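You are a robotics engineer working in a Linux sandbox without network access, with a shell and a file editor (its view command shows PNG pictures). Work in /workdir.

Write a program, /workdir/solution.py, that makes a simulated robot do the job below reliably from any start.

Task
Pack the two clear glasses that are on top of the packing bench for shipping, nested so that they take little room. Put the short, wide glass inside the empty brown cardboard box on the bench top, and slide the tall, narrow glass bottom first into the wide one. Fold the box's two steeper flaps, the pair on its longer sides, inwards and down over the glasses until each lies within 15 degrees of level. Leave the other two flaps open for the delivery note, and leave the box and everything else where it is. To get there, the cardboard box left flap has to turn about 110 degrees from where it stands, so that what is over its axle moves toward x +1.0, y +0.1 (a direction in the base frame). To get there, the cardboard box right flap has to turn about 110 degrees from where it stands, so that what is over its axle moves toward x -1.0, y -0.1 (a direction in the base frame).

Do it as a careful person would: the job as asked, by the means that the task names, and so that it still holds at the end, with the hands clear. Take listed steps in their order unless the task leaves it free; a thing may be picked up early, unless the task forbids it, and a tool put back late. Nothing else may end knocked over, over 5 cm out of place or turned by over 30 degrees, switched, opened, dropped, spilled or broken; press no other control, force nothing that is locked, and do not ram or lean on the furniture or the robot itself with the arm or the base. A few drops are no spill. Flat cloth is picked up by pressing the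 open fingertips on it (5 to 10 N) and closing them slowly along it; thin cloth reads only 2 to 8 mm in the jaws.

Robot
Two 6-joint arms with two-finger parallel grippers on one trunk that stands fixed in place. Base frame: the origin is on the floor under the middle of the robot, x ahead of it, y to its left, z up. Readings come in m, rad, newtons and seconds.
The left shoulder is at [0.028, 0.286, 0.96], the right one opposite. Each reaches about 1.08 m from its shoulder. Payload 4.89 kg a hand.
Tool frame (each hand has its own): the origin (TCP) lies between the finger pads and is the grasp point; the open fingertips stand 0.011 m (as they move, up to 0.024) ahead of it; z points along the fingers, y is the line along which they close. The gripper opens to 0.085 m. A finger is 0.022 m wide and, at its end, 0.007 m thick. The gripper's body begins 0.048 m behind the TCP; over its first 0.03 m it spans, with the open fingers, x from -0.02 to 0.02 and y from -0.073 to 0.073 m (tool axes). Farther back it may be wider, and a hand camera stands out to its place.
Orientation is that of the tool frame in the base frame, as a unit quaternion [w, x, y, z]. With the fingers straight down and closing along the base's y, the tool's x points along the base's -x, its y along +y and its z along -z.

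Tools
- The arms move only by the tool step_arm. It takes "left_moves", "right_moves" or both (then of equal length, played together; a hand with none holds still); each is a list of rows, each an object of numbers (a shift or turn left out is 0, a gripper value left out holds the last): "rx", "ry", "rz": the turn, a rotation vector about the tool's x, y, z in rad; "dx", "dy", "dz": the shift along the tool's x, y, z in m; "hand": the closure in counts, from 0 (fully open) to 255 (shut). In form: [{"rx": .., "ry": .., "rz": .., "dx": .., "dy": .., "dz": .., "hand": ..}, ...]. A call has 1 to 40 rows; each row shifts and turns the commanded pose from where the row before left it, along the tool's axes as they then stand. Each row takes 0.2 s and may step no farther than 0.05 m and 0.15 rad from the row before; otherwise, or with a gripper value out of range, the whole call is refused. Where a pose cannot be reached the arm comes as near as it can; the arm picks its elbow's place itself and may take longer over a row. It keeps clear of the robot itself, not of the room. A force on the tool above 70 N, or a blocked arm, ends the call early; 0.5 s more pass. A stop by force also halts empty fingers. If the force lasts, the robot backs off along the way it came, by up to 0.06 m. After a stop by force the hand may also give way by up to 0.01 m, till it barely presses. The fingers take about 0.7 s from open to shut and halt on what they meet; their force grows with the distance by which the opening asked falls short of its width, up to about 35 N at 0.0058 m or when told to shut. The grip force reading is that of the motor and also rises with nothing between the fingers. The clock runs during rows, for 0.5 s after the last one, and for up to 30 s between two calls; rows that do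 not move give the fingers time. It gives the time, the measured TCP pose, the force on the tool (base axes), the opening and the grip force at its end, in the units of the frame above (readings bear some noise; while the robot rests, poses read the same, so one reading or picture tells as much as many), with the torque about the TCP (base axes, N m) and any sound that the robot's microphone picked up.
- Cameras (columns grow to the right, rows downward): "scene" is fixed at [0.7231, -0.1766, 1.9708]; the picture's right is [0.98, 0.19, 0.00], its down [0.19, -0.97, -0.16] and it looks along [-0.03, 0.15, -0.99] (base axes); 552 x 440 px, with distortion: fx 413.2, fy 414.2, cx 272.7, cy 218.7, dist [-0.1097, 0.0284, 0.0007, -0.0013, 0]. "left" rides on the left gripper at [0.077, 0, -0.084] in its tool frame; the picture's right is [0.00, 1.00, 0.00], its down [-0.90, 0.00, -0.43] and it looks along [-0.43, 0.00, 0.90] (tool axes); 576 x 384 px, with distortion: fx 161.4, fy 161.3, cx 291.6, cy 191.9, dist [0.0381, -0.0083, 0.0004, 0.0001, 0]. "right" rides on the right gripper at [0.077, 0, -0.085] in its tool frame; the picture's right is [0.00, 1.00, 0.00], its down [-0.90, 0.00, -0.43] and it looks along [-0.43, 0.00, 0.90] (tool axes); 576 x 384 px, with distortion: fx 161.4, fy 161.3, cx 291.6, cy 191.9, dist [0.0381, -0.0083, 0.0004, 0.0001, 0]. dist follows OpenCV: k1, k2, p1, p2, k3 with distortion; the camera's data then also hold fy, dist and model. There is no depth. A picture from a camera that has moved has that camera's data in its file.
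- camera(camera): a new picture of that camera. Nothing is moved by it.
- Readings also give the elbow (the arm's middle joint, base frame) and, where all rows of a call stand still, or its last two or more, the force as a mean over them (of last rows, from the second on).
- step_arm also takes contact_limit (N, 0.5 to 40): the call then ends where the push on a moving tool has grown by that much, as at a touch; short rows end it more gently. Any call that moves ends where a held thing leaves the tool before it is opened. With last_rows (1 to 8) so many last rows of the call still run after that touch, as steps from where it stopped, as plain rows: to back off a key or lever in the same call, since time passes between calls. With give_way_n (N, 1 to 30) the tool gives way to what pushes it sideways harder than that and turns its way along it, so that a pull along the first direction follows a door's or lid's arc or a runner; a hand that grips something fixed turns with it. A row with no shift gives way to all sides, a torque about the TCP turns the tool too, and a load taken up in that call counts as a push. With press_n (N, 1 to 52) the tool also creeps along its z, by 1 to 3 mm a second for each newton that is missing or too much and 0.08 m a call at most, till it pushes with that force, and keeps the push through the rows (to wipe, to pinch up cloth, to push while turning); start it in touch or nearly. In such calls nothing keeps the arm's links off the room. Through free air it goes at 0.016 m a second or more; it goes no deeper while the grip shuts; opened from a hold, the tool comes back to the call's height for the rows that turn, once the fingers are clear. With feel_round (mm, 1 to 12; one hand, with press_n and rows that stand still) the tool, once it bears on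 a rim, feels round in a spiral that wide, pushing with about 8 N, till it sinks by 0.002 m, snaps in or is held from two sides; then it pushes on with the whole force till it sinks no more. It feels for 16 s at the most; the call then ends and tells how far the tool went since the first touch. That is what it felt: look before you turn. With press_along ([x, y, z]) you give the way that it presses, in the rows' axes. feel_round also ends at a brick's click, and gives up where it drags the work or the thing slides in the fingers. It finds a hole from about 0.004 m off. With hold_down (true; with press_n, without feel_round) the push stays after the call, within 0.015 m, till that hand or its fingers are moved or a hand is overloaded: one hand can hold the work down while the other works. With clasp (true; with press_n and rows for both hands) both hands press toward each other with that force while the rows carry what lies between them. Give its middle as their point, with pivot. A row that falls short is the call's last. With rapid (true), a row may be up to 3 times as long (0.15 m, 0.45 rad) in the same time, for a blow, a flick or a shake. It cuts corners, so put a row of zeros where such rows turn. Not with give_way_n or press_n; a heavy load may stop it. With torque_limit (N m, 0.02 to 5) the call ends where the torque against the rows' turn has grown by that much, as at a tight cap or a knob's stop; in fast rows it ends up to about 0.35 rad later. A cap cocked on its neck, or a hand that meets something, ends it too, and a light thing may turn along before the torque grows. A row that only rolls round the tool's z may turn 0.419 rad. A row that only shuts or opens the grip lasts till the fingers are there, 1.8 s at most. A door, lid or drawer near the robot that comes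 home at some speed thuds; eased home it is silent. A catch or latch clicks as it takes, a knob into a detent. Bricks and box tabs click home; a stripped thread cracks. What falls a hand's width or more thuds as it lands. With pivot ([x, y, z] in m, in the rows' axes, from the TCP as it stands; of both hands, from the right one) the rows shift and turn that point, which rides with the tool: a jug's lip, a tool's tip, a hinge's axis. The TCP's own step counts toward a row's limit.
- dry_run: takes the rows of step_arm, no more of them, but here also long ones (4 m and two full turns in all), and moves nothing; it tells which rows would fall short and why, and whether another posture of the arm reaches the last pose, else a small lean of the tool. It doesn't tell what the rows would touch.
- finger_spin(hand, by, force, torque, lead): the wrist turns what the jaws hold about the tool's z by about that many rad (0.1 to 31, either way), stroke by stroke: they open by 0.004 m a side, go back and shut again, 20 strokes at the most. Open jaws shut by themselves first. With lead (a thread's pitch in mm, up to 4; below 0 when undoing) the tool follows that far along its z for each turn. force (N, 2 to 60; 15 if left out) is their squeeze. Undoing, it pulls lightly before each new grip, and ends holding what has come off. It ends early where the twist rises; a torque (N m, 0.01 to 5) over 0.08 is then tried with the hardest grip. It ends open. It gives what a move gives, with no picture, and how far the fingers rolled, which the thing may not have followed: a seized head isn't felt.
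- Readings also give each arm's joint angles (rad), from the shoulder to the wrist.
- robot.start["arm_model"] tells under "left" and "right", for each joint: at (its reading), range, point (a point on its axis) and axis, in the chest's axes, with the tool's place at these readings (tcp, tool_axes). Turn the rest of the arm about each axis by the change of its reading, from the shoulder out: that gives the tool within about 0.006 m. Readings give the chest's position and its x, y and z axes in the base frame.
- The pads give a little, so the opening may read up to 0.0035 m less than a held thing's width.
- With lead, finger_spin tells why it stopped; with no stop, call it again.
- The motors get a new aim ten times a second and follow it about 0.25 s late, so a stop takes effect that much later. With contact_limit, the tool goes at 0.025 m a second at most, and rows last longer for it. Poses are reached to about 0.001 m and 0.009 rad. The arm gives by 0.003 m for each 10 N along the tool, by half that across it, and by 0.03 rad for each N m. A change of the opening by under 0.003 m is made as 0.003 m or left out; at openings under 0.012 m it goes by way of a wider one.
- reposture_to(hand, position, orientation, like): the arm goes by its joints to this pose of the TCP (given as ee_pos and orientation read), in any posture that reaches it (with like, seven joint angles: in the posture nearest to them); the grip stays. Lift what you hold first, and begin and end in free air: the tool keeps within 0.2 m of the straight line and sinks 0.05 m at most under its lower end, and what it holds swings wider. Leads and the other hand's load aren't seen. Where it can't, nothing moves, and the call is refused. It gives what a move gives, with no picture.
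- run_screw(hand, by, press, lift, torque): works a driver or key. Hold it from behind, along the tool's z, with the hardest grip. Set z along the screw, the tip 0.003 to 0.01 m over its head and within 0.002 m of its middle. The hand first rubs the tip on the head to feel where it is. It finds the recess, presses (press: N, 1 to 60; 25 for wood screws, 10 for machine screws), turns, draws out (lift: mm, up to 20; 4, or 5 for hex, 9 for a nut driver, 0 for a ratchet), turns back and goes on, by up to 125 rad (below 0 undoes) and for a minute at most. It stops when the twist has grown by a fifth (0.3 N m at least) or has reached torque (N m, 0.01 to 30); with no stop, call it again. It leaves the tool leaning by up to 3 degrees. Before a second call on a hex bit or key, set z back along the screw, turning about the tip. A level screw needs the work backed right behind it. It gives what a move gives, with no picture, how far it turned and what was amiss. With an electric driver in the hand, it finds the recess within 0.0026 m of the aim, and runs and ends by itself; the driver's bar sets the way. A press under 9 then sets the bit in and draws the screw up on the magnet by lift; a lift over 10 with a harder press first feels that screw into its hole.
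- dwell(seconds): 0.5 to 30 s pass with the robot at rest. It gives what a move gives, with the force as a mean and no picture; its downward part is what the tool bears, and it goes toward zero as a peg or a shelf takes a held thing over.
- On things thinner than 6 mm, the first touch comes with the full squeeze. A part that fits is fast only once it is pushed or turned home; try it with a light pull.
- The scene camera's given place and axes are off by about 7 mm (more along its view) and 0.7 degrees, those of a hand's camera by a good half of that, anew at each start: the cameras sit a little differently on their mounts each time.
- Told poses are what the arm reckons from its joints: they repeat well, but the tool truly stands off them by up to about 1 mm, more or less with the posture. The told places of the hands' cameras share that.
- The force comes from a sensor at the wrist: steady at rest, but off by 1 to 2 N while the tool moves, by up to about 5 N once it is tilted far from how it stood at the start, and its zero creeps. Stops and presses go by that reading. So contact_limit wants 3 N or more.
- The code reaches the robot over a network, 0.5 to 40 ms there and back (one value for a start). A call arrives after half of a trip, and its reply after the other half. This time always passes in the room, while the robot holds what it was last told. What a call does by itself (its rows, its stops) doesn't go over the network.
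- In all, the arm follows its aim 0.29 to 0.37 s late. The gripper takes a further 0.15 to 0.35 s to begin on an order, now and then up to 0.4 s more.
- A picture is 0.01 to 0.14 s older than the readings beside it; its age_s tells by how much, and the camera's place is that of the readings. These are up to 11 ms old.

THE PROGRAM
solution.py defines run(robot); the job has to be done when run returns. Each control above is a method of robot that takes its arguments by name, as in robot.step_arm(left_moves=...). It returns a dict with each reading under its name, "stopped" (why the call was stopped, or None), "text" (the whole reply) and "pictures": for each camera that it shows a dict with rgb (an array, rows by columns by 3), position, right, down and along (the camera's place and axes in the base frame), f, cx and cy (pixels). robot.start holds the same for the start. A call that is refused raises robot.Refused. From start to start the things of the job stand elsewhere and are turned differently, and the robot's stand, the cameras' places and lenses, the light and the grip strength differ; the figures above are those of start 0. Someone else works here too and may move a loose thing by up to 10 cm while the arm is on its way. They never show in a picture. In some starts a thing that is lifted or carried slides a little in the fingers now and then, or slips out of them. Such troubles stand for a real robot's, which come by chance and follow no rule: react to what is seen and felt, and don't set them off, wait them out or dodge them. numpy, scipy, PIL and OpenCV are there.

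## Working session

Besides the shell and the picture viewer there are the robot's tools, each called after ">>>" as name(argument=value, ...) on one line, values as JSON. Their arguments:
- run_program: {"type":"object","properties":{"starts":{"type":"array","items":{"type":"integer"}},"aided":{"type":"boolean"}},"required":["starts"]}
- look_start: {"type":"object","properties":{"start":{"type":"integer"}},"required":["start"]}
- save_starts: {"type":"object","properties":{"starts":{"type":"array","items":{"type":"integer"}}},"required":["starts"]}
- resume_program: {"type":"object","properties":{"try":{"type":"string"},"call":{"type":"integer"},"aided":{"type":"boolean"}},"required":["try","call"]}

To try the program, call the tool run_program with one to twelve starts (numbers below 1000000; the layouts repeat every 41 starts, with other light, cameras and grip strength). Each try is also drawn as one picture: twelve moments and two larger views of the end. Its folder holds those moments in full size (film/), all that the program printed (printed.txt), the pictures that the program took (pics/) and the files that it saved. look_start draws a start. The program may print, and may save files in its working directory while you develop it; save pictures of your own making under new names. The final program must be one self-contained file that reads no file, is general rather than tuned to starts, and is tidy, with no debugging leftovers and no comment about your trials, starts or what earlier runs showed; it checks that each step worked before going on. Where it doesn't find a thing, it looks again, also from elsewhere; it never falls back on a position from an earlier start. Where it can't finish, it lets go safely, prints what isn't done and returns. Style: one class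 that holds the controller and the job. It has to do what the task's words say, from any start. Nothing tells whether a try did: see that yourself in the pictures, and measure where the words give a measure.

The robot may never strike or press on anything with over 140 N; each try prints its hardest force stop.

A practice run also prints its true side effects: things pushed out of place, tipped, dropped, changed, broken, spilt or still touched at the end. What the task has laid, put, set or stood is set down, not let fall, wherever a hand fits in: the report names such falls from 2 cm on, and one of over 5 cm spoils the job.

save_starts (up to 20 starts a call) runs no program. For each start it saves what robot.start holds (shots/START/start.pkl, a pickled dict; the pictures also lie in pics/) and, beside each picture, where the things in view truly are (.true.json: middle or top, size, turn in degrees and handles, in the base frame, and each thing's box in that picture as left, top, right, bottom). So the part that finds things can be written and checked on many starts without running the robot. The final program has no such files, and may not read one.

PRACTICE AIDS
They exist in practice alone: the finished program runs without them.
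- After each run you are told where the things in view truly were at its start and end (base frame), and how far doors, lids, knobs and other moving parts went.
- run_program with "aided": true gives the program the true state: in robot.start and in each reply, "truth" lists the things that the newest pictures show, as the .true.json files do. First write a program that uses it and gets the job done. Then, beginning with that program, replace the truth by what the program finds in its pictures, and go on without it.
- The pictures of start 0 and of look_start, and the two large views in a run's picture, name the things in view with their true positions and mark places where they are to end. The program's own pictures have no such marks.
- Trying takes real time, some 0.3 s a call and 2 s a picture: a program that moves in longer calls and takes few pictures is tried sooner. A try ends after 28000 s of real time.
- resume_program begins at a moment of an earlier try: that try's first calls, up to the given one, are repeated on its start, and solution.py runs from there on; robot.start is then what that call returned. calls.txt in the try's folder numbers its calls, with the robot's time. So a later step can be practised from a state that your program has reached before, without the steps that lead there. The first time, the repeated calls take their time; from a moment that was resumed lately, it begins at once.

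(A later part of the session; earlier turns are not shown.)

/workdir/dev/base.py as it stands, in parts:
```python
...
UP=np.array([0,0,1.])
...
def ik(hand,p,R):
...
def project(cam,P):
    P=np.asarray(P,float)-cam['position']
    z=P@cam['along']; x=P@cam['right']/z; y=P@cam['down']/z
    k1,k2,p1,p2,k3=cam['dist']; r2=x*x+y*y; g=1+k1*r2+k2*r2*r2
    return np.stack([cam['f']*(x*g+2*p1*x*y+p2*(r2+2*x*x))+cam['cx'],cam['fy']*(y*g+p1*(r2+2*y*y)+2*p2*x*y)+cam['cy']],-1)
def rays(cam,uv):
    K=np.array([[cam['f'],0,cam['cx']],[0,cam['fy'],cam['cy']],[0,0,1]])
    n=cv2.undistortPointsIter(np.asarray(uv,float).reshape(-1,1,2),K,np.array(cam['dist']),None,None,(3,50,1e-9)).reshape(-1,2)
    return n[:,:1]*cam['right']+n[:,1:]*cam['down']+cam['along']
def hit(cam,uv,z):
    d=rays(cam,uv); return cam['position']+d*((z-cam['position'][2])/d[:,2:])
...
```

>>> run_program(starts=[0], aided=true)

```text
start 0: the program ran to its end; ended at 56 s after 39 calls; force stops 0; side effects: none; picture: runs/002_start0/film.png
truly, at the start (base frame, m): tea glass middle [0.998, -0.206, 0.866], turned -99.0 degrees; cardboard box middle [0.879, 0.043, 0.906], turned 4.0 degrees; drinking glass middle [0.876, -0.28, 0.879], turned -41.0 degrees; cardboard box left flap middle [0.751, 0.035, 1.048], turned to 25.0 degrees (shut -90.0, open 60.0); cardboard box right flap middle [1.007, 0.051, 1.048], turned to 25.0 degrees (shut -90.0, open 60.0); cardboard box front flap middle [0.89, -0.131, 1.027], turned to 60.0 degrees (shut -90.0, open 60.0)
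truly, at the end (base frame, m): tea glass middle [0.998, -0.206, 0.866], turned -99.0 degrees; cardboard box middle [0.879, 0.043, 0.906], turned 3.0 degrees; drinking glass middle [0.876, -0.28, 0.879], turned -41.0 degrees; cardboard box left flap middle [0.838, 0.041, 0.993], turned to -89.8 degrees (shut -90.0, open 60.0); cardboard box right flap middle [1.007, 0.051, 1.048], turned to 25.1 degrees (shut -90.0, open 60.0); dispatch tray middle [0.81, -0.62, 0.85], turned -90.0 degrees; cardboard box front flap middle [0.89, -0.131, 1.027], turned to 60.0 degrees (shut -90.0, open 60.0)
truly, parts that move: cardboard box left flap turns from -90 (shut) to 60 (open) degrees: 25 at the start, -89.8 to 25 on the way, -89.8 at the end; cardboard box right flap turns from -90 (shut) to 60 (open) degrees: 25 at the start, 25 to 25.1 on the way, 25.1 at the end; cardboard box front flap turns from -90 (shut) to 60 (open) degrees: 60 at the start, 60 to 60 on the way, 60 at the end; hire remotes drawer slides from 0 (shut) to 312 (open) mm: 0 at the start, 0 to 0 on the way, 0 at the end; cardboard box back flap turns from -90 (shut) to 60 (open) degrees: 60 at the start, 60 to 60 on the way, 60 at the end; brackets drawer slides from 0 (shut) to 312 (open) mm: 0 at the start, 0 to 0 on the way, 0 at the end
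0029  0.0013] F [0.1, -0.8, 0.7] q [0.323, 0.597, 0.0, 1.234, 2.423, 1.754, 0.269] pics []
[('cardboard box', None, [0.879, 0.043, 0.906]), ('cardboard box left flap', -49.9, [0.824, 0.04, 1.032])]
-60 0.14063214677966218
left t 33.0 err [ 0.1  0.3 -0.2] [-0.0025 -0.0029  0.0013] F [0.1, -0.7, 0.6] q [0.314, 0.644, 0.0, 1.197, 2.433, 1.749, 0.26] pics []
[('cardboard box', None, [0.879, 0.043, 0.906]), ('cardboard box left flap', -65.1, [0.832, 0.04, 1.018])]
-70 0.13675654603702359
left t 34.0 err [ 0.  -0.   0.5] [ 0.0076 -0.0029  0.0024] F [0.3, -0.6, 0.7] q [0.311, 0.675, 0.0, 1.175, 2.438, 1.754, 0.253] pics []
[('cardboard box', None, [0.879, 0.043, 0.906]), ('cardboard box left flap', -75.3, [0.836, 0.04, 1.008])]
-80 0.13484105417395642
left t 35.0 err [-0.1 -0.2 -0.5] [-0.002   0.0034 -0.0069] F [0.2, -0.8, 0.8] q [0.302, 0.7, 0.0, 1.166, 2.452, 1.737, 0.246] pics []
[('cardboard box', None, [0.879, 0.043, 0.906]), ('cardboard box left flap', -85.8, [0.838, 0.04, 0.997])]
-85 0.13463255570469812
left t 35.8 err [ 0.4 -0.1  0.3] [-0.0025  0.0034  0.0013] F [0.1, -0.6, 0.7] q [0.302, 0.712, 0.0, 1.161, 2.459, 1.74, 0.255] pics []
[('cardboard box', None, [0.879, 0.043, 0.906]), ('cardboard box left flap', -89.7, [0.838, 0.041, 0.993])]
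left t 39.6 err [-1.2 -0.5 -1.2] [ 0.0025 -0.0048 -0.0013] F [0.7, -0.8, 0.4] q [-0.052, -0.559, 0.0, 1.955, 2.012, 1.541, -0.045] pics []
[('tea glass', None, [0.998, -0.206, 0.866]), ('cardboard box', None, [0.879, 0.043, 0.906]), ('drinking glass', None, [0.876, -0.28, 0.879]), ('cardboard box left flap', -89.8, [0.838, 0.041, 0.993]), ('cardboard box right flap', 25.1, [1.007, 0.051, 1.048]), ('dispatch tray', None, [0.81, -0.62, 0.85]), ('cardboard box front flap', 60.0, [0.89, -0.131, 1.027])]
[('tea glass', None, [0.998, -0.206, 0.866]), ('cardboard box', None, [0.879, 0.043, 0.906]), ('drinking glass', None, [0.876, -0.28, 0.879]), ('cardboard box left flap', -89.8, [0.838, 0.041, 0.993]), ('cardboard box right flap', 25.1, [1.007, 0.051, 1.048]), ('dispatch tray', None, [0.81, -0.62, 0.85]), ('cardboard box front flap', 60.0, [0.89, -0.131, 1.027])]
[('tea glass', None, [0.998, -0.206, 0.866]), ('cardboard box', None, [0.879, 0.043, 0.906]), ('drinking glass', None, [0.876, -0.28, 0.879]), ('cardboard box left flap', -89.8, [0.838, 0.041, 0.993]), ('cardboard box right flap', 25.1, [1.007, 0.051, 1.048]), ('dispatch tray', None, [0.81, -0.62, 0.85]), ('cardboard box front flap', 60.0, [0.89, -0.131, 1.027])]
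```

```bash
cd /workdir/runs/002_start0 && ls . pics film && cut -c1-260 printed.txt | head -120; head -20 calls.txt | cut -c1-200
```

```text
.:
calls.txt
film
film.png
pics
printed.txt
snap00_right.pkl
snap01_right.pkl
snap02_right.pkl
snap03_right.pkl
snap04_right.pkl
snap05_right.pkl
snap06_right.pkl
snap07_right.pkl
snap08_right.pkl
snap09_scene.pkl
snap10_scene.pkl
snap11_scene.pkl
snap12_scene.pkl
snap13_scene.pkl
solution.py

film:
00_0s.png
01_5s.png
02_16s.png
03_20s.png
04_26s.png
05_32s.png
06_40s.png
07_45s.png
08_45s.png
09_51s.png
10_56s.png
11_56s.png

pics:
000_left.json
000_left.png
000_right.json
000_right.png
000_scene.json
000_scene.png
003_right.json
003_right.png
005_right.json
005_right.png
008_right.json
008_right.png
010_right.json
010_right.png
012_right.json
012_right.png
014_right.json
014_right.png
017_right.json
017_right.png
019_right.json
019_right.png
021_right.json
021_right.png
022_scene.json
022_scene.png
037_scene.json
037_scene.png
039_scene.json
039_scene.png
042_scene.json
042_scene.png
045_scene.json
045_scene.png
(array([-0.13224474, -0.0266389 ,  0.        ,  1.45112091,  1.42448201,
        1.57079633,  0.74041988]), np.float64(0.20538759709246057))
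(array([-0.13224474, -0.0266389 ,  0.        ,  1.45112091,  1.42448201,
        1.57079633,  1.61308451]), np.float64(0.20538759709246057))
(array([-0.13224474, -0.0266389 ,  0.        ,  1.45112091,  1.42448201,
        1.57079633,  2.48574913]), np.float64(0.20538759709246057))
right t 5.4 err [ 0.2 -0.1  0. ] [ 0.0028  0.0049 -0.0036] F [0.0, 0.0, 0.0] q [-0.134, -0.023, 0.0, 1.445, 1.417, 1.569, 2.487] pics []
t: 5.4
left_ee_pos: [0.4334, 0.1912, 1.2633]
left_orientation: [0.0, -0.001, 1.0, -0.001]
left_ft_force: [0.2, 0.2, 0.1]
left_ft_torque: [-0.02, 0.01, 0.01]
left_finger_gap: 0.0853
left_gripper_force: 0.0
left_joint angles: [0.237, -0.131, 0.0, 1.379, 1.25, 1.569, 0.241]
left_elbow: [0.0043, 0.4261, 1.381]
right_ee_pos: [0.5502, -0.3501, 1.2]
right_orientation: [-0.002, 0.966, 0.257, -0.002]
right_ft_force: [0.0, 0.0, 0.0]
right_ft_torque: [0.0, 0.01, 0.02]
right_finger_gap: 0.0853
right_gripper_force: 0.1
right_joint angles: [-0.134, -0.023, 0.0, 1.445, 1.417, 1.569, 2.487]
right_elbow: [0.0509, -0.4121, 1.3848]
right joints allow a turn about the tool's z of: [0.524, -5.411]
chest position: [0.0001, 0.0002, 0.9599]
chest axes: [[1.0, 0.0, -0.0001], [0.0, 1.0, 0.0], [0.0001, 0.0, 1.0]]
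dict_keys(['stopped', 'text', 't', 'left_ee_pos', 'left_orientation', 'left_ft_force', 'left_ft_torque', 'left_finger_gap', 'left_gripper_force', 'left_joint angles', 'left_elbow', 'right_ee_pos', 'right_orientation', 'right_ft_force', 'right_ft_torque', 'righ
(array([-0.80378047,  0.13396839,  0.        ,  2.32475056,  3.68131278,
        0.25829485,  2.80407067]), np.float64(0.49110936402819444))
right t 8.8 err [ 0.1 -0.5  0.5] [-0.0027 -0.0016 -0.0023] F [-0.2, 0.8, -0.4] q [-0.805, 0.133, 0.0, 2.325, 3.683, 0.26, 2.805] pics []
(array([-0.36398647,  0.15919486,  0.        ,  1.81614698,  2.32485202,
        1.17258005,  2.32522885]), np.float64(0.31365529940199544))
right t 11.0 err [0.1 0.7 0.7] [-0.0061 -0.0002  0.0071] F [-0.2, 0.9, -0.3] q [-0.361, 0.159, 0.0, 1.813, 2.32, 1.176, 2.318] pics []
(array([-0.15638526,  0.41848201,  0.        ,  1.57192607,  2.41237818,
        1.250982  ,  2.53066643]), np.float64(0.2391483163751974))
right t 12.6 err [ 0.1  0.1 -0.3] [ 0.0039 -0.003  -0.0035] F [-0.2, 0.6, -0.6] q [-0.157, 0.417, 0.0, 1.574, 2.417, 1.25, 2.534] pics []
(array([-0.10209607,  0.58524471,  0.        ,  1.45425431,  2.47719995,
        1.27361076,  2.58246188]), np.float64(0.20623575881958944))
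right t 13.6 err [0.3 0.1 1.1] [0.0028 0.0047 0.0013] F [-0.5, 0.3, -0.2] q [-0.103, 0.586, 0.0, 1.447, 2.464, 1.272, 2.581] pics []
(array([-0.15210244,  0.68169685,  0.        ,  1.22729974,  2.30184287,
        1.09015342,  2.30154226]), np.float64(0.14879001390836832))
right t 15.0 err [-0.1 -0.3 -0.5] [0.0005 0.0018 0.0026] F [-0.5, 0.8, -1.5] q [-0.152, 0.682, 0.0, 1.227, 2.299, 1.091, 2.299] pics []
(array([-0.09215913,  0.83735635,  0.        ,  1.06368505,  2.32177686,
        1.11387914,  2.36325161]), np.float64(0.11264998331282305))
right t 16.2 err [ 0.2  0.4 -0.6] [-0.0005 -0.0007  0.0018] F [-0.3, 1.1, -0.9] q [-0.093, 0.838, 0.0, 1.065, 2.323, 1.114, 2.361] pics []
(array([-0.24612011,  0.58281504,  0.        ,  1.38186477,  2.3098531 ,
        1.05621061,  2.20174645]), np.float64(0.18702607325745013))
right t 17.7 err [-0.3 -0.4  0. ] [-0.0003 -0.0047 -0.001 ] F [-0.2, 1.4, -0.9] q [-0.246, 0.581, 0.0, 1.389, 2.32, 1.056, 2.203] pics []
(array([-0.51123443, -0.14393567,  0.        ,  1.84084908,  1.98362504,
        1.12642694,  2.17195604]), np.float64(0.32162423901652953))
right t 19.9 err [-0.7  1.6  0. ] [-0.0028 -0.0002 -0.0052] F [-0.8, 0.8, -0.5] q [-0.506, -0.148, 0.0, 1.847, 1.991, 1.131, 2.182] pics []
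taken
dict_keys(['stopped', 'text', 'taken', 'truth', 'pictures'])
grip 0.0 19.0 21.8
left t 24.6 err [-1.1  0.8  0.2] [ 0.0025  0.0015 -0.0013] F [0.5, -0.7, 0.8] q [0.407, 0.375, 0.0, 1.625, 2.571, 1.801, 0.337] pics []
25 0.2296397175538636
left t 26.0 err [ 0.9 -0.7 -0.2] [ 0.0025  0.0034 -0.0013] F [0.5, -0.9, 0.1] q [0.386, 0.415, 0.0, 1.532, 2.519, 1.789, 0.319] pics []
[('cardboard box', None, [0.879, 0.043, 0.906]), ('cardboard box left flap', 25.0, [0.751, 0.035, 1.048])]
15 0.21675850976209854
left t 27.0 err [-0.3  0.2 -0. ] [-0.0019 -0.0067 -0.0006] F [0.0, -0.6, 0.4] q [0.377, 0.426, 0.0, 1.499, 2.51, 1.784, 0.312] pics []
[('cardboard box', None, [0.879, 0.043, 0.906]), ('cardboard box left flap', 15.4, [0.761, 0.036, 1.051])]
0 0.1973905506408361
left t 28.2 err [-0.4  0.2  0.2] [-0.0038  0.0015 -0.0012] F [0.3, -0.7, 0.5] q [0.361, 0.459, 0.0, 1.422, 2.461, 1.772, 0.302] pics []
[('cardboard box', None, [0.879, 0.043, 0.906]), ('cardboard box left flap', -3.5, [0.781, 0.037, 1.053])]
-15 0.1790952387989141
left t 29.4 err [ 1.3  0.1 -0.6] [-0.0038  0.0015 -0.0012] F [0.3, -0.6, 0.7] q [0.346, 0.504, 0.0, 1.349, 2.435, 1.763, 0.29] pics []
[('cardboard box', None, [0.879, 0.043, 0.906]), ('cardboard box left flap', -21.5, [0.8, 0.038, 1.049])]
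-30 0.1629753667549273
left t 30.6 err [-0.5  0.3  0.7] [0.0039 0.0034 0.0075] F [0.4, -0.7, 0.5] q [0.337, 0.55, 0.0, 1.281, 2.409, 1.77, 0.284] pics []
[('cardboard box', None, [0.879, 0.043, 0.906]), ('cardboard box left flap', -35.2, [0.812, 0.039, 1.042])]
-45 0.1499276416768106
left t 31.8 err [ 0.2 -0.   0.3] [-0.0025 -0.0029  0.0013] F [0.1, -0.8, 0.7] q [0.323, 0.597, 0.0, 1.234, 2.423, 1.754, 0.269] pics []
[('cardboard box', None, [0.879, 0.043, 0.906]), ('cardboard box left flap', -49.9, [0.824, 0.04, 1.032])]
-60 0.14063214677966218
left t 33.0 err [ 0.1  0.3 -0.2] [-0.0025 -0.0029  0.0013] F [0.1, -0.7, 0.6] q [0.314, 0.644, 0.0, 1.197, 2.433, 1.749, 0.26] pics []
[('cardboard box', None, [0.879, 0.043, 0.906]), ('cardboard box left flap', -65.1, [0.832, 0.04, 1.018])]
-70 0.13675654603702359
left t 34.0 err [ 0.  -0.   0.5] [ 0.0076 -0.0029  0.0024] F [0.3, -0.6, 0.7] q [0.311, 0.675, 0.0, 1.175, 2.438, 1.754, 0.253] pics []
[('cardboard box', None, [0.879, 0.043, 0.906]), ('cardboard box left flap', -75.3, [0.836, 0.04, 1.008])]
-80 0.13484105417395642
left t 35.0 err [-0.1 -0.2 -0.5] [-0.002   0.0034 -0.0069] F [0.2, -0.8, 0.8] q [0.302, 0.7, 0.0, 1.166, 2.452, 1.737, 0.246] pics []
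[('cardboard box', None, [0.879, 0.043, 0.906]), ('cardboard box left flap', -85.8, [0.838, 0.04, 0.997])]
-85 0.13463255570469812
left t 35.8 err [ 0.4 -0.1  0.3] [-0.0025  0.0034  0.0013] F [0.1, -0.6, 0.7] q [0.302, 0.712, 0.0, 1.161, 2.459, 1.74, 0.255] pics []
[('cardboard box', None, [0.879, 0.043, 0.906]), ('cardboard box left flap', -89.7, [0.838, 0.041, 0.993])]
left t 39.6 err [-1.2 -0.5 -1.2] [ 0.0025 -0.0048 -0.0013] F [0.7, -0.8, 0.4] q [-0.052, -0.559, 0.0, 1.955, 2.012, 1.541, -0.045] pics []
[('tea glass', None, [0.998, -0.206, 0.866]), ('cardboard box', None, [0.879, 0.043, 0.906]), ('drinking glass', None, [0.876, -0.28, 0.879]), ('cardboard box left flap', -89.8, [0.838, 0.041, 0.993]), ('cardboard box right flap', 25.1, [1.007, 0.051, 1.048]),
[('tea glass', None, [0.998, -0.206, 0.866]), ('cardboard box', None, [0.879, 0.043, 0.906]), ('drinking glass', None, [0.876, -0.28, 0.879]), ('cardboard box left flap', -89.8, [0.838, 0.041, 0.993]), ('cardboard box right flap', 25.1, [1.007, 0.051, 1.048]),
[('tea glass', None, [0.998, -0.206, 0.866]), ('cardboard box', None, [0.879, 0.043, 0.906]), ('drinking glass', None, [0.876, -0.28, 0.879]), ('cardboard box left flap', -89.8, [0.838, 0.041, 0.993]), ('cardboard box right flap', 25.1, [1.007, 0.051, 1.048]),
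1 5.4 s step_arm
2 5.4 s camera
3 8.8 s step_arm
4 8.8 s camera
5 11.0 s step_arm
6 11.1 s camera
7 12.6 s step_arm
8 12.6 s camera
9 13.6 s step_arm
10 13.7 s camera
11 15.0 s step_arm
12 15.0 s camera
13 16.2 s step_arm
14 16.3 s camera
15 17.7 s step_arm
16 17.7 s camera
17 19.9 s step_arm
18 19.9 s camera
19 19.9 s camera
20 21.8 s step_arm
```

View /workdir/runs/002_start0/film.png

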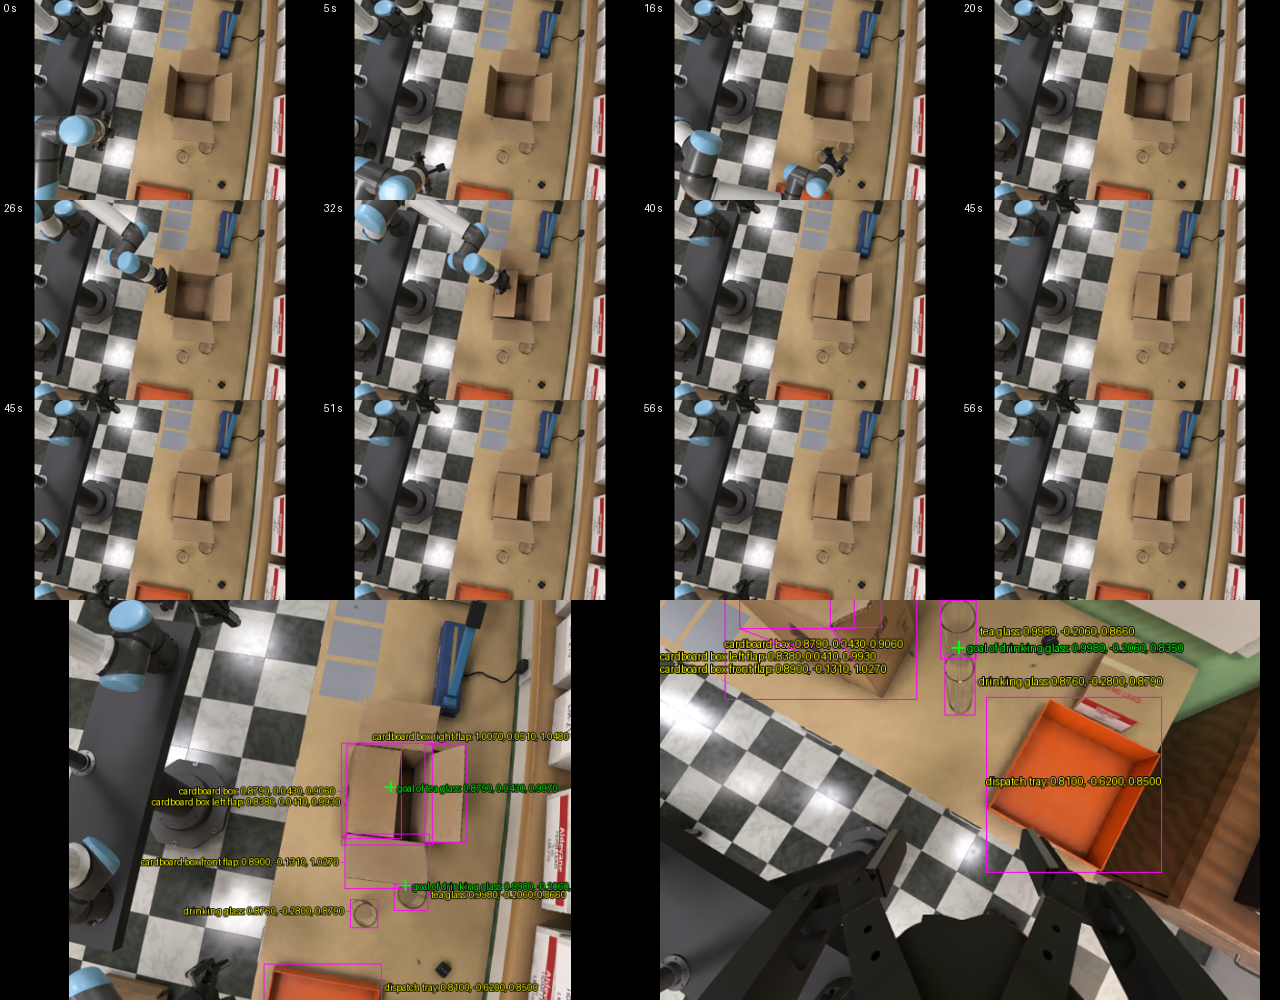

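```bash
cd /workdir/runs/002_start0 && python3 -c "
import pickle,cv2,numpy as np
g=[pickle.load(open(f'snap{i:02d}_right.pkl','rb'))['pic']['rgb'][:,:,::-1] for i in range(9)]
cv2.imwrite('/workdir/view/h.png',np.vstack([np.hstack(g[:3]),np.hstack(g[3:6]),np.hstack(g[6:])]))
a=cv2.imread('film/02_16s.png');b=cv2.imread('film/04_26s.png');print(a.shape)
cv2.imwrite('/workdir/view/h2.png',np.hstack([cv2.resize(a[250:440,120:420],None,fx=3,fy=3,interpolation=cv2.INTER_CUBIC),cv2.resize(b[50:240,100:400],None,fx=3,fy=3,interpolation=cv2.INTER_CUBIC)]))
"
```

```text
(400, 640, 3)Traceback (most recent call last):
  File "<string>", line 6, in <module>
    cv2.imwrite('/workdir/view/h2.png',np.hstack([cv2.resize(a[250:440,120:420],None,fx=3,fy=3,interpolation=cv2.INTER_CUBIC),cv2.resize(b[50:240,100:400],None,fx=3,fy=3,interpolation=cv2.INTER_CUBIC)]))
                                       ~~~~~~~~~^^^^^^^^^^^^^^^^^^^^^^^^^^^^^^^^^^^^^^^^^^^^^^^^^^^^^^^^^^^^^^^^^^^^^^^^^^^^^^^^^^^^^^^^^^^^^^^^^^^^^^^^^^^^^^^^^^^^^^^^^^^^^^^^^^^^^^^^^^^^^^^^^^^^^^^^^^
    return _nx.concatenate(arrs, 1, dtype=dtype, casting=casting)
           ~~~~~~~~~~~~~~~^^^^^^^^^^^^^^^^^^^^^^^^^^^^^^^^^^^^^^^
ValueError: all the input array dimensions except for the concatenation axis must match exactly, but along dimension 0, the array at index 0 has size 450 and the array at index 1 has size 570
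```

View /workdir/view/h.png

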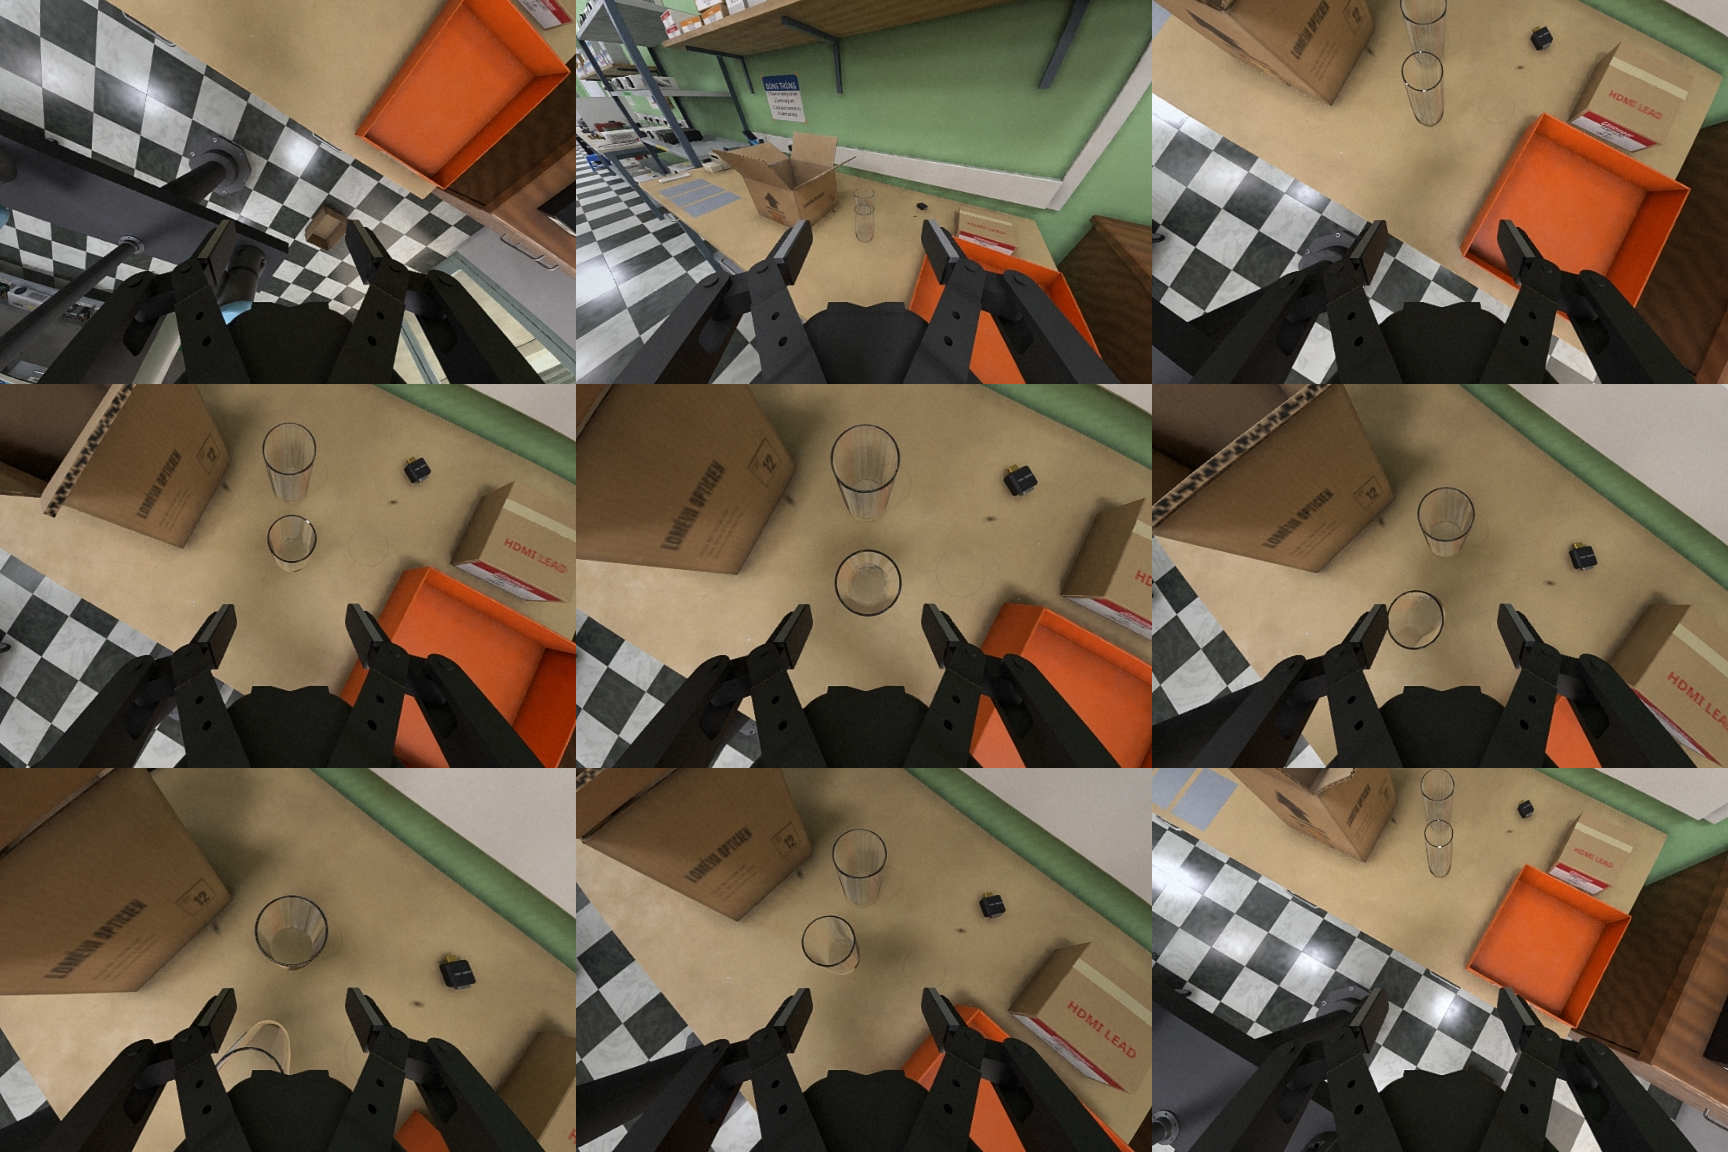

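View /workdir/view/h2.png

```text
The path /workdir/view/h2.png does not exist. Please provide a valid path.
```

```bash
cd /workdir/dev && cat > t2.py <<'E'
from base import *
L=lambda i:pickle.load(open(f'../runs/002_start0/snap{i:02d}_right.pkl','rb'))['pic']
c=L(2); print('bench back edge',hit(c,[[1560-1152,10],[1720-1152,78]],.82)); print('front edge',hit(c,[[1160-1152,103],[1450-1152,280]],.82))
c=L(1); print(c['position'])
def onx(c,uv,x):
    d=rays(c,uv); return c['position']+d*((x-c['position'][0])/d[:,:1])
print('wall pts',onx(c,[[838-576,42],[838-576,92],[900-576,32],[800-576,135],[1060-576,180]],1.25))
for x in (1.0,1.05,1.1): print('shelf front',onx(c,[[667-576,46],[785-576,3],[783-576,18]],x))
d=pickle.load(open('../shots/0/start.pkl','rb'))['pictures']['scene']
for z in (1.35,1.4,1.45,1.5):print(z,hit(d,[[524,100],[500,400]],z))
out=[]
for i,(cx,cy) in ((4,(290,85)),(3,(290,80)),(2,(270,85)),(1,(288,215)),(7,(283,98)),(6,(290,165))):
    c=L(i); im=c['rgb'][:,:,::-1]; k=5
    im=cv2.resize(im[cy-60:cy+60,cx-60:cx+60],None,fx=k,fy=k,interpolation=cv2.INTER_CUBIC)
    a=np.linspace(0,2*np.pi,25)
    for (x,y,r,z) in ((.998,-.206,.04,.912),(.998,-.206,.035,.82),(.876,-.28,.0325,.938),(.876,-.28,.028,.82)):
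        for u in project(c,np.stack([x+r*np.cos(a),y+r*np.sin(a),z+0*a],-1)):
            cv2.circle(im,tuple(((u+.5-[cx-60,cy-60])*k).astype(int)),1,(0,0,255),-1)
    out.append(im)
cv2.imwrite('../view/h.png',np.vstack([np.hstack(out[:3]),np.hstack(out[3:])]))
E
python3 t2.py
```

```text
bench back edge [[ 1.23022046 -0.41205575  0.82      ]
 [ 1.26662055 -0.78917049  0.82      ]]
front edge [[ 0.60340761  0.22188267  0.82      ]
 [ 0.5962766  -0.49564703  0.82      ]]
[ 0.5327 -0.488   1.2355]
wall pts [[ 1.25        0.06407303  1.42213151]
 [ 1.25        0.08493322  1.2512696 ]
 [ 1.25       -0.20313664  1.42004019]
 [ 1.25        0.41541784  1.02277709]
 [ 1.25       -0.78075586  1.00205782]]
shelf front [[1.         0.97927311 1.44356133]
 [1.         0.04720397 1.45373922]
 [1.         0.067008   1.4270725 ]]
shelf front [[1.05       1.13626788 1.4658234 ]
 [1.05       0.10446953 1.47709031]
 [1.05       0.12639255 1.4475703 ]]
shelf front [[1.1        1.29326265 1.48808547]
 [1.1        0.1617351  1.50044139]
 [1.1        0.1857771  1.46806811]]
1.35 [[ 1.08165498  0.19834168  1.35      ]
 [ 1.09074306 -0.28430032  1.35      ]]
1.4 [[ 1.05277652  0.16814341  1.4       ]
 [ 1.06113263 -0.275626    1.4       ]]
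1.45 [[ 1.02389806  0.13794515  1.45      ]
 [ 1.03152221 -0.26695169  1.45      ]]
1.5 [[ 0.9950196   0.10774688  1.5       ]
 [ 1.00191178 -0.25827737  1.5       ]]
```

View /workdir/view/h.png

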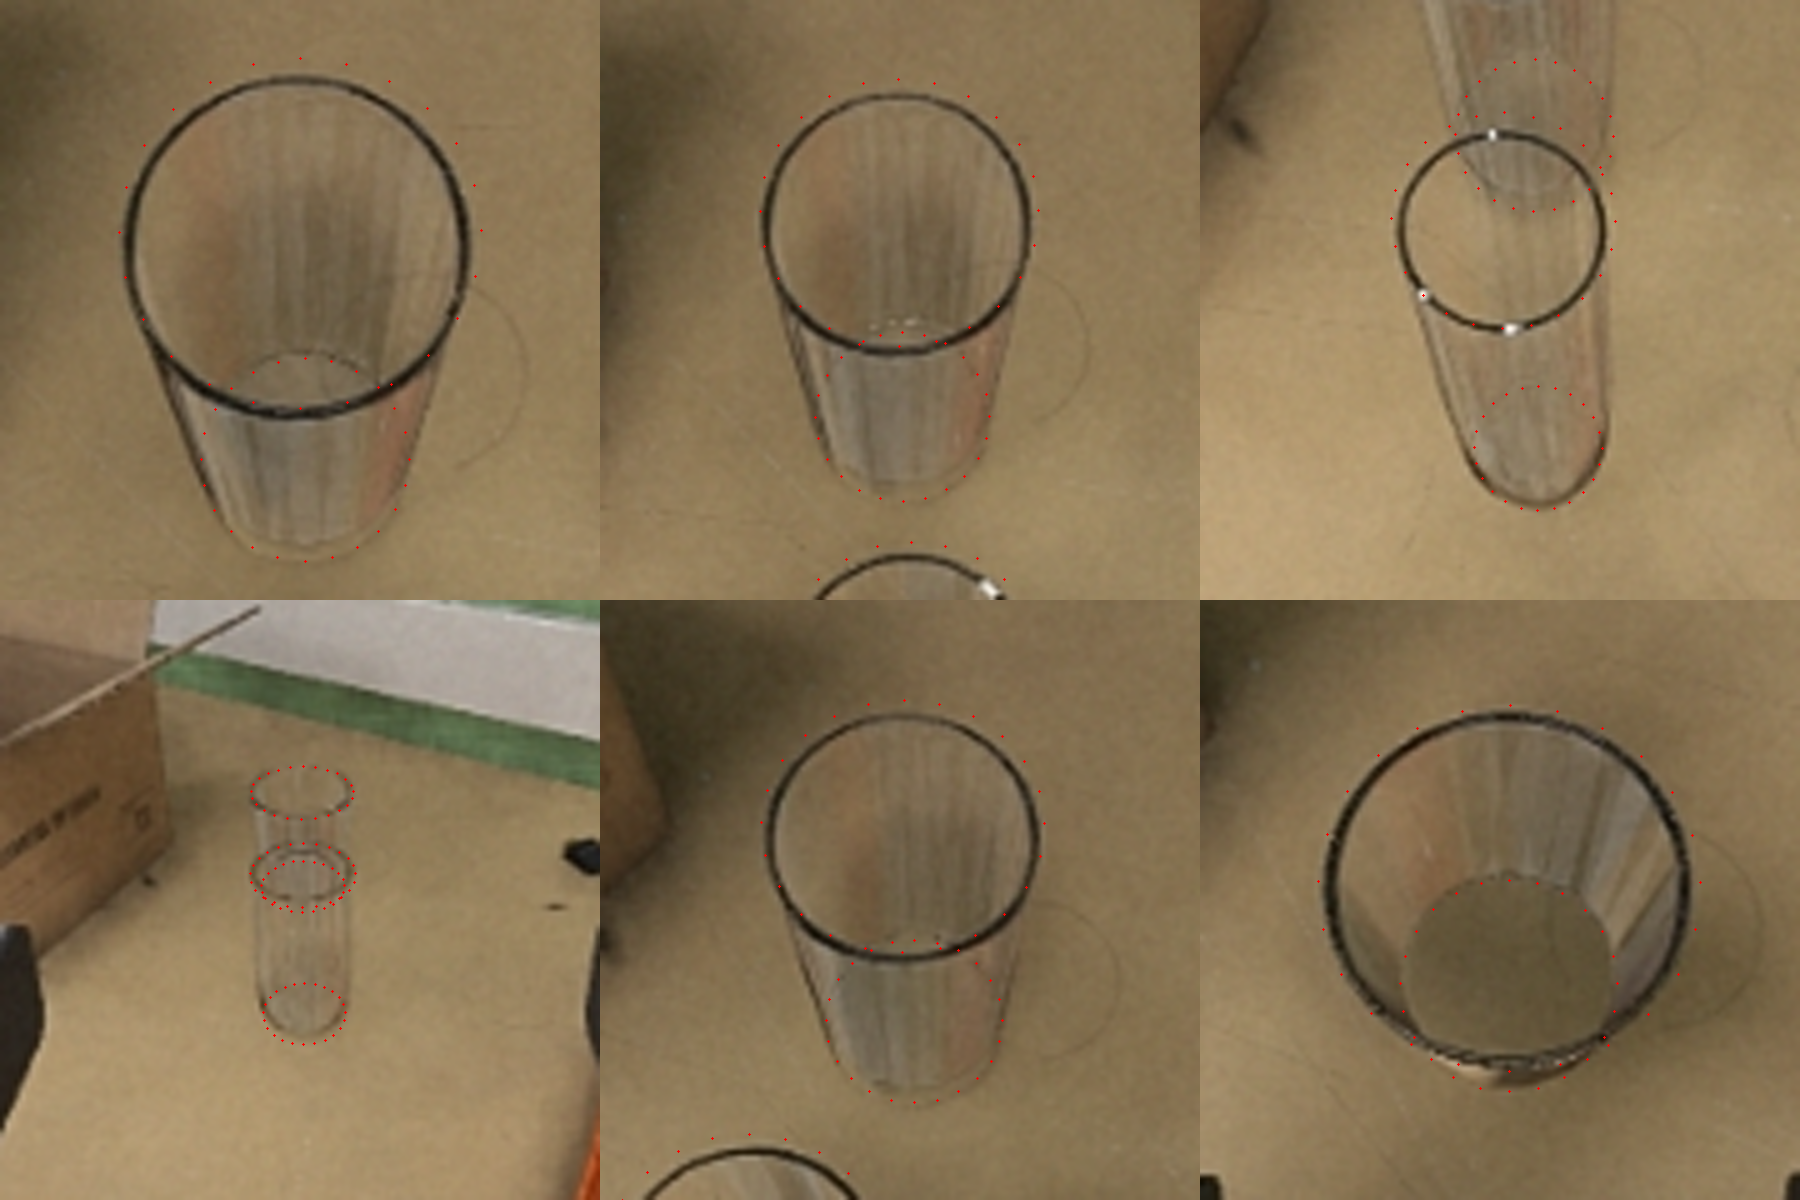

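```bash
cd /workdir/dev && cat > study.py <<'E'
from base import *
D=np.radians
def truth(s):
    T={}
    for c in ['scene','left','right']:
        for t in json.load(open(f'../shots/{s}/pics/000_{c}.true.json'))['things']: T.setdefault(t['name'],t)
    return T
def tools(az,tilt,side):
    z=np.stack([np.sin(tilt)*np.cos(az),np.sin(tilt)*np.sin(az),-np.cos(tilt)],-1)
    x=np.stack([np.cos(tilt)*np.cos(az),np.cos(tilt)*np.sin(az),np.sin(tilt)],-1)*side[...,None]
    return np.stack([x,np.cross(z,x),z],-1)
def toolballs(gap):
    B=[]
    for s in (-1,1):
        y=gap/2
        B+=[(0,s*(y+.002),.002,.011),(0,s*(y+.004),-.015,.013),(0,s*(y+.008),-.035,.018),(0,s*.053,-.06,.022),(0,s*.04,-.085,.024)]
    B+=[(0,0,-.075,.027),(0,0,-.1,.039),(0,0,-.13,.04),(0,0,-.16,.04),(0,0,-.19,.04),(0,0,-.22,.041),(0,0,-.255,.043),(.082,0,-.095,.03),(.055,0,-.125,.022)]
    return np.array(B)
def balls(hand,p,R,gap):
    q,spare=ik(hand,p,R); m=np.array([1,-1. if hand=='left' else 1,1])
    o=0*q[:,0]; r=np.stack([np.cos(q[:,0]),np.sin(q[:,0]),o],-1); l=np.stack([-np.sin(q[:,0]),np.cos(q[:,0]),o],-1)
    b=np.array([.06,-.42,.96])
    e=b+.425*(np.sin(q[:,1:2])*r+np.cos(q[:,1:2])*UP)+.007*l
    a=q[:,1:2]+q[:,3:4]; w1=e+.392*(np.sin(a)*r+np.cos(a)*UP); w2=w1+.127*l
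    psi=a-q[:,4:5]; w=np.cos(psi)*r-np.sin(psi)*UP
    P=[e+(w1-e)*f for f in np.linspace(.3,1,8)]+[w1+l*k for k in (-.02,.03,.06,.09)]+[w2+w*k for k in (-.015,.02,.05,.075)]
    P=np.stack(P,1)*m; T=toolballs(gap)
    return np.concatenate([P,p[:,None]+np.einsum('nij,kj->nki',R,T[:,:3])],1),np.r_[[.04]*8,[.042]*8,T[:,3]],q,spare
def plates(c,yaw,ang=(25,25)):
    ex=np.array([np.cos(yaw),np.sin(yaw),0]);ey=np.array([-np.sin(yaw),np.cos(yaw),0]);c=np.array([c[0],c[1],0]);O=[]
    for sg,a in zip((-1,1),ang):
        O.append((c+sg*.102*ex+.906*UP,np.stack([ex,ey,UP]),[.002,.124,.086]))
        O.append((c+sg*.122*ey+.908*UP,np.stack([ex,ey,UP]),[.104,.002,.088]))
        d=sg*np.sin(D(a))*ex+np.cos(D(a))*UP; O.append((c+sg*.102*ex+.992*UP+.0615*d,np.stack([d,ey,np.cross(d,ey)]),[.0615,.122,.002]))
        d=sg*np.sin(D(60))*ey+np.cos(D(60))*UP; O.append((c+sg*.122*ey+.997*UP+.06*d,np.stack([d,ex,np.cross(d,ex)]),[.06,.102,.002]))
    return O
def sdf(P,O):
    P=P.astype('f4');best=np.full(P.shape[:-1],9.,'f4')
    for c,A,h in O:
        d=np.maximum(np.abs((P-c.astype('f4'))@A.T.astype('f4'))-np.array(h,'f4'),0); best=np.minimum(best,np.sqrt((d*d).sum(-1)))
    return best
if __name__=='__main__':
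  for s in range(20):
    T=truth(s); b=T['cardboard box']; yaw=D(b['yaw']); O=plates(b['centre'],yaw)
    line=f"{s:2d} {b['centre'][:2]} {b['yaw']:5.0f}"
    for hand in ('right','left'):
        base=np.array([.06,-.42 if hand=='right' else .42]); d=np.array(b['centre'][:2])-base; az0=np.arctan2(d[1],d[0])
        line+=f"\n     {hand:5s} d={np.linalg.norm(d):.3f} "
        for th in (0,10,15,20,25,30,35):
            u,v,az,sd=[g.ravel() for g in np.meshgrid(np.linspace(-.05,.05,7),np.linspace(-.07,.07,9),az0+D(np.arange(-90,91,15)),[1.,-1.])]
            p=np.stack([b['centre'][0]+u*np.cos(yaw)-v*np.sin(yaw),b['centre'][1]+u*np.sin(yaw)+v*np.cos(yaw),0*u+.901],-1)
            R=tools(az,D(th)+0*az,sd); q,sp=ik(hand,p,R); ok=(sp>.004)&(abs(q[:,6])<3)
            if not ok.any(): line+='   --- '; continue
            P,rad,q,sp=balls(hand,p[ok],R[ok],.085); cl=(sdf(P,O)-rad).min(1); i=cl.argmax()
            line+=f" {cl[i]*1000:4.0f}{'t' if sd[ok][i]>0 else 'b'} "
    for n in ('tea glass','drinking glass'):
        line+=f" | {np.linalg.norm(np.array(T[n]['centre'][:2])-[.06,-.42]):.3f}"
    print(line)
E
time python3 study.py
```

```text
 0 [0.879, 0.043]     4
     right d=0.941     3b     5t     4t     8t     6t     4t     1t 
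     left  d=0.902    23b    27t    24t    25t    27t    27t    17t  | 0.962 | 0.828
 1 [0.756, 0.173]  -122
     right d=0.914    -3t    -3t    -5t    -8t   -12t   -11t    -5t 
     left  d=0.739    27t    29t    31t    28t    30t    25t    17t  | 0.929 | 0.657
 2 [0.803, 0.092]  -115
     right d=0.902    -1t    -3t    -4t    -9t   -10t    -6t    -2t 
     left  d=0.812    27t    27t    30t    26t    22t    17t    15t  | 0.972 | 0.788
 3 [0.857, 0.125]   117
     right d=0.966     9t    17t    18t    11t     5t     6t    -4t 
     left  d=0.850     5b    -1t     3t    -1t     0t     1t    -2t  | 0.844 | 0.600
 4 [0.871, 0.108]  -129
     right d=0.968   -11t   -11t   -10t   -19t   -12t   -11t    -4t 
     left  d=0.869    31b    29t    28t    30t    28t    23t    16t  | 0.919 | 0.826
 5 [0.884, 0.155]   179
     right d=1.005    ---    -8t   -10t    -3t    -2t    -9t   -10t 
     left  d=0.866    24b    22t    23t    21t    20t    19t    20t  | 0.831 | 0.638
 6 [0.782, 0.046]  -155
     right d=0.859    15b    17t    19t    19t    19t    19t    18t 
     left  d=0.813    29t    30t    31t    30t    33t    27t    20t  | 0.807 | 0.677
 7 [0.89, 0.026]   -74
     right d=0.942    11t    12t    15t    15t     8t     5t    -1t 
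     left  d=0.919    -0t    -2b    -4t    -3t     3t     3t     2t  | 0.746 | 0.864
 8 [0.857, 0.098]    43
     right d=0.951    -3t    -8t   -10t   -15t   -16t   -15t   -14t 
     left  d=0.860    30b    29t    32t    28t    30t    25t    19t  | 0.916 | 0.661
 9 [0.822, 0.092]    13
     right d=0.918    13b    13t    16t    19t    16t     7t     7t 
     left  d=0.830    25b    29t    26t    31t    33t    28t    20t  | 0.779 | 0.682
10 [0.775, 0.163]   116
     right d=0.923    12b    12t    21t    21t    16t     8t     4t 
     left  d=0.760     4b    -1t     5t     9t     8t     7t     5t  | 0.662 | 0.868
11 [0.855, 0.065]   -74
     right d=0.931    10t    12t    13t    17t    14t     6t     3t 
     left  d=0.871     2b     2t     3t     7t     6t     7t     9t  | 0.881 | 0.658
12 [0.775, 0.139]   136
     right d=0.908    29t    30t    29t    26t    23t    20t    19t 
     left  d=0.768    12b     5t     5t     4t     2t    -5t    -5t  | 0.900 | 0.618
13 [0.82, 0.189]  -139
     right d=0.974    ---   -15t   -19t   -21t   -18t   -18t   -18t 
     left  d=0.794    31t    29t    29t    29t    32t    26t    15t  | 0.908 | 0.891
14 [0.818, 0.105]   -50
     right d=0.922    27t    29t    28t    25t    25t    20t    14t 
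     left  d=0.821     7b     2t     2t     1t    -5t    -5t    -2t  | 0.896 | 0.770
15 [0.88, 0.127]   -62
     right d=0.986    ---    13t    17t     9t     4t     1t    -7t 
     left  d=0.871     0b    -1t    -2t    -5t    -5t     1t    -5t  | 0.939 | 0.829
16 [0.829, 0.085]   107
     right d=0.920     9t    12t    19t    15t    17t    11t     7t 
     left  d=0.839     4b     2t     7t     9t     6t     9t     8t  | 0.938 | 0.722
17 [0.819, 0.226]    91
     right d=0.997    ---    -9t    -7t    -6t    -5t    -7t    -7t 
     left  d=0.783    12b    16t    20t    25t    27t    21t    15t  | 1.016 | 0.884
18 [0.786, 0.025]    62
     right d=0.852     3b     1t    -0t    -2t    -9t    -5t    -2t 
     left  d=0.826    27t    27t    29t    29t    23t    16t     9t  | 0.870 | 0.643
19 [0.955, -0.13]    91
     right d=0.941     8t     9t    10t    11t    10t     4t     2t 
     left  d=1.050    ---    ---   -21b   -20b   -11t    -7t   -11t  | 0.972 | 0.677
real	0m3.912s
user	0m3.984s
sys	0m0.104s
```

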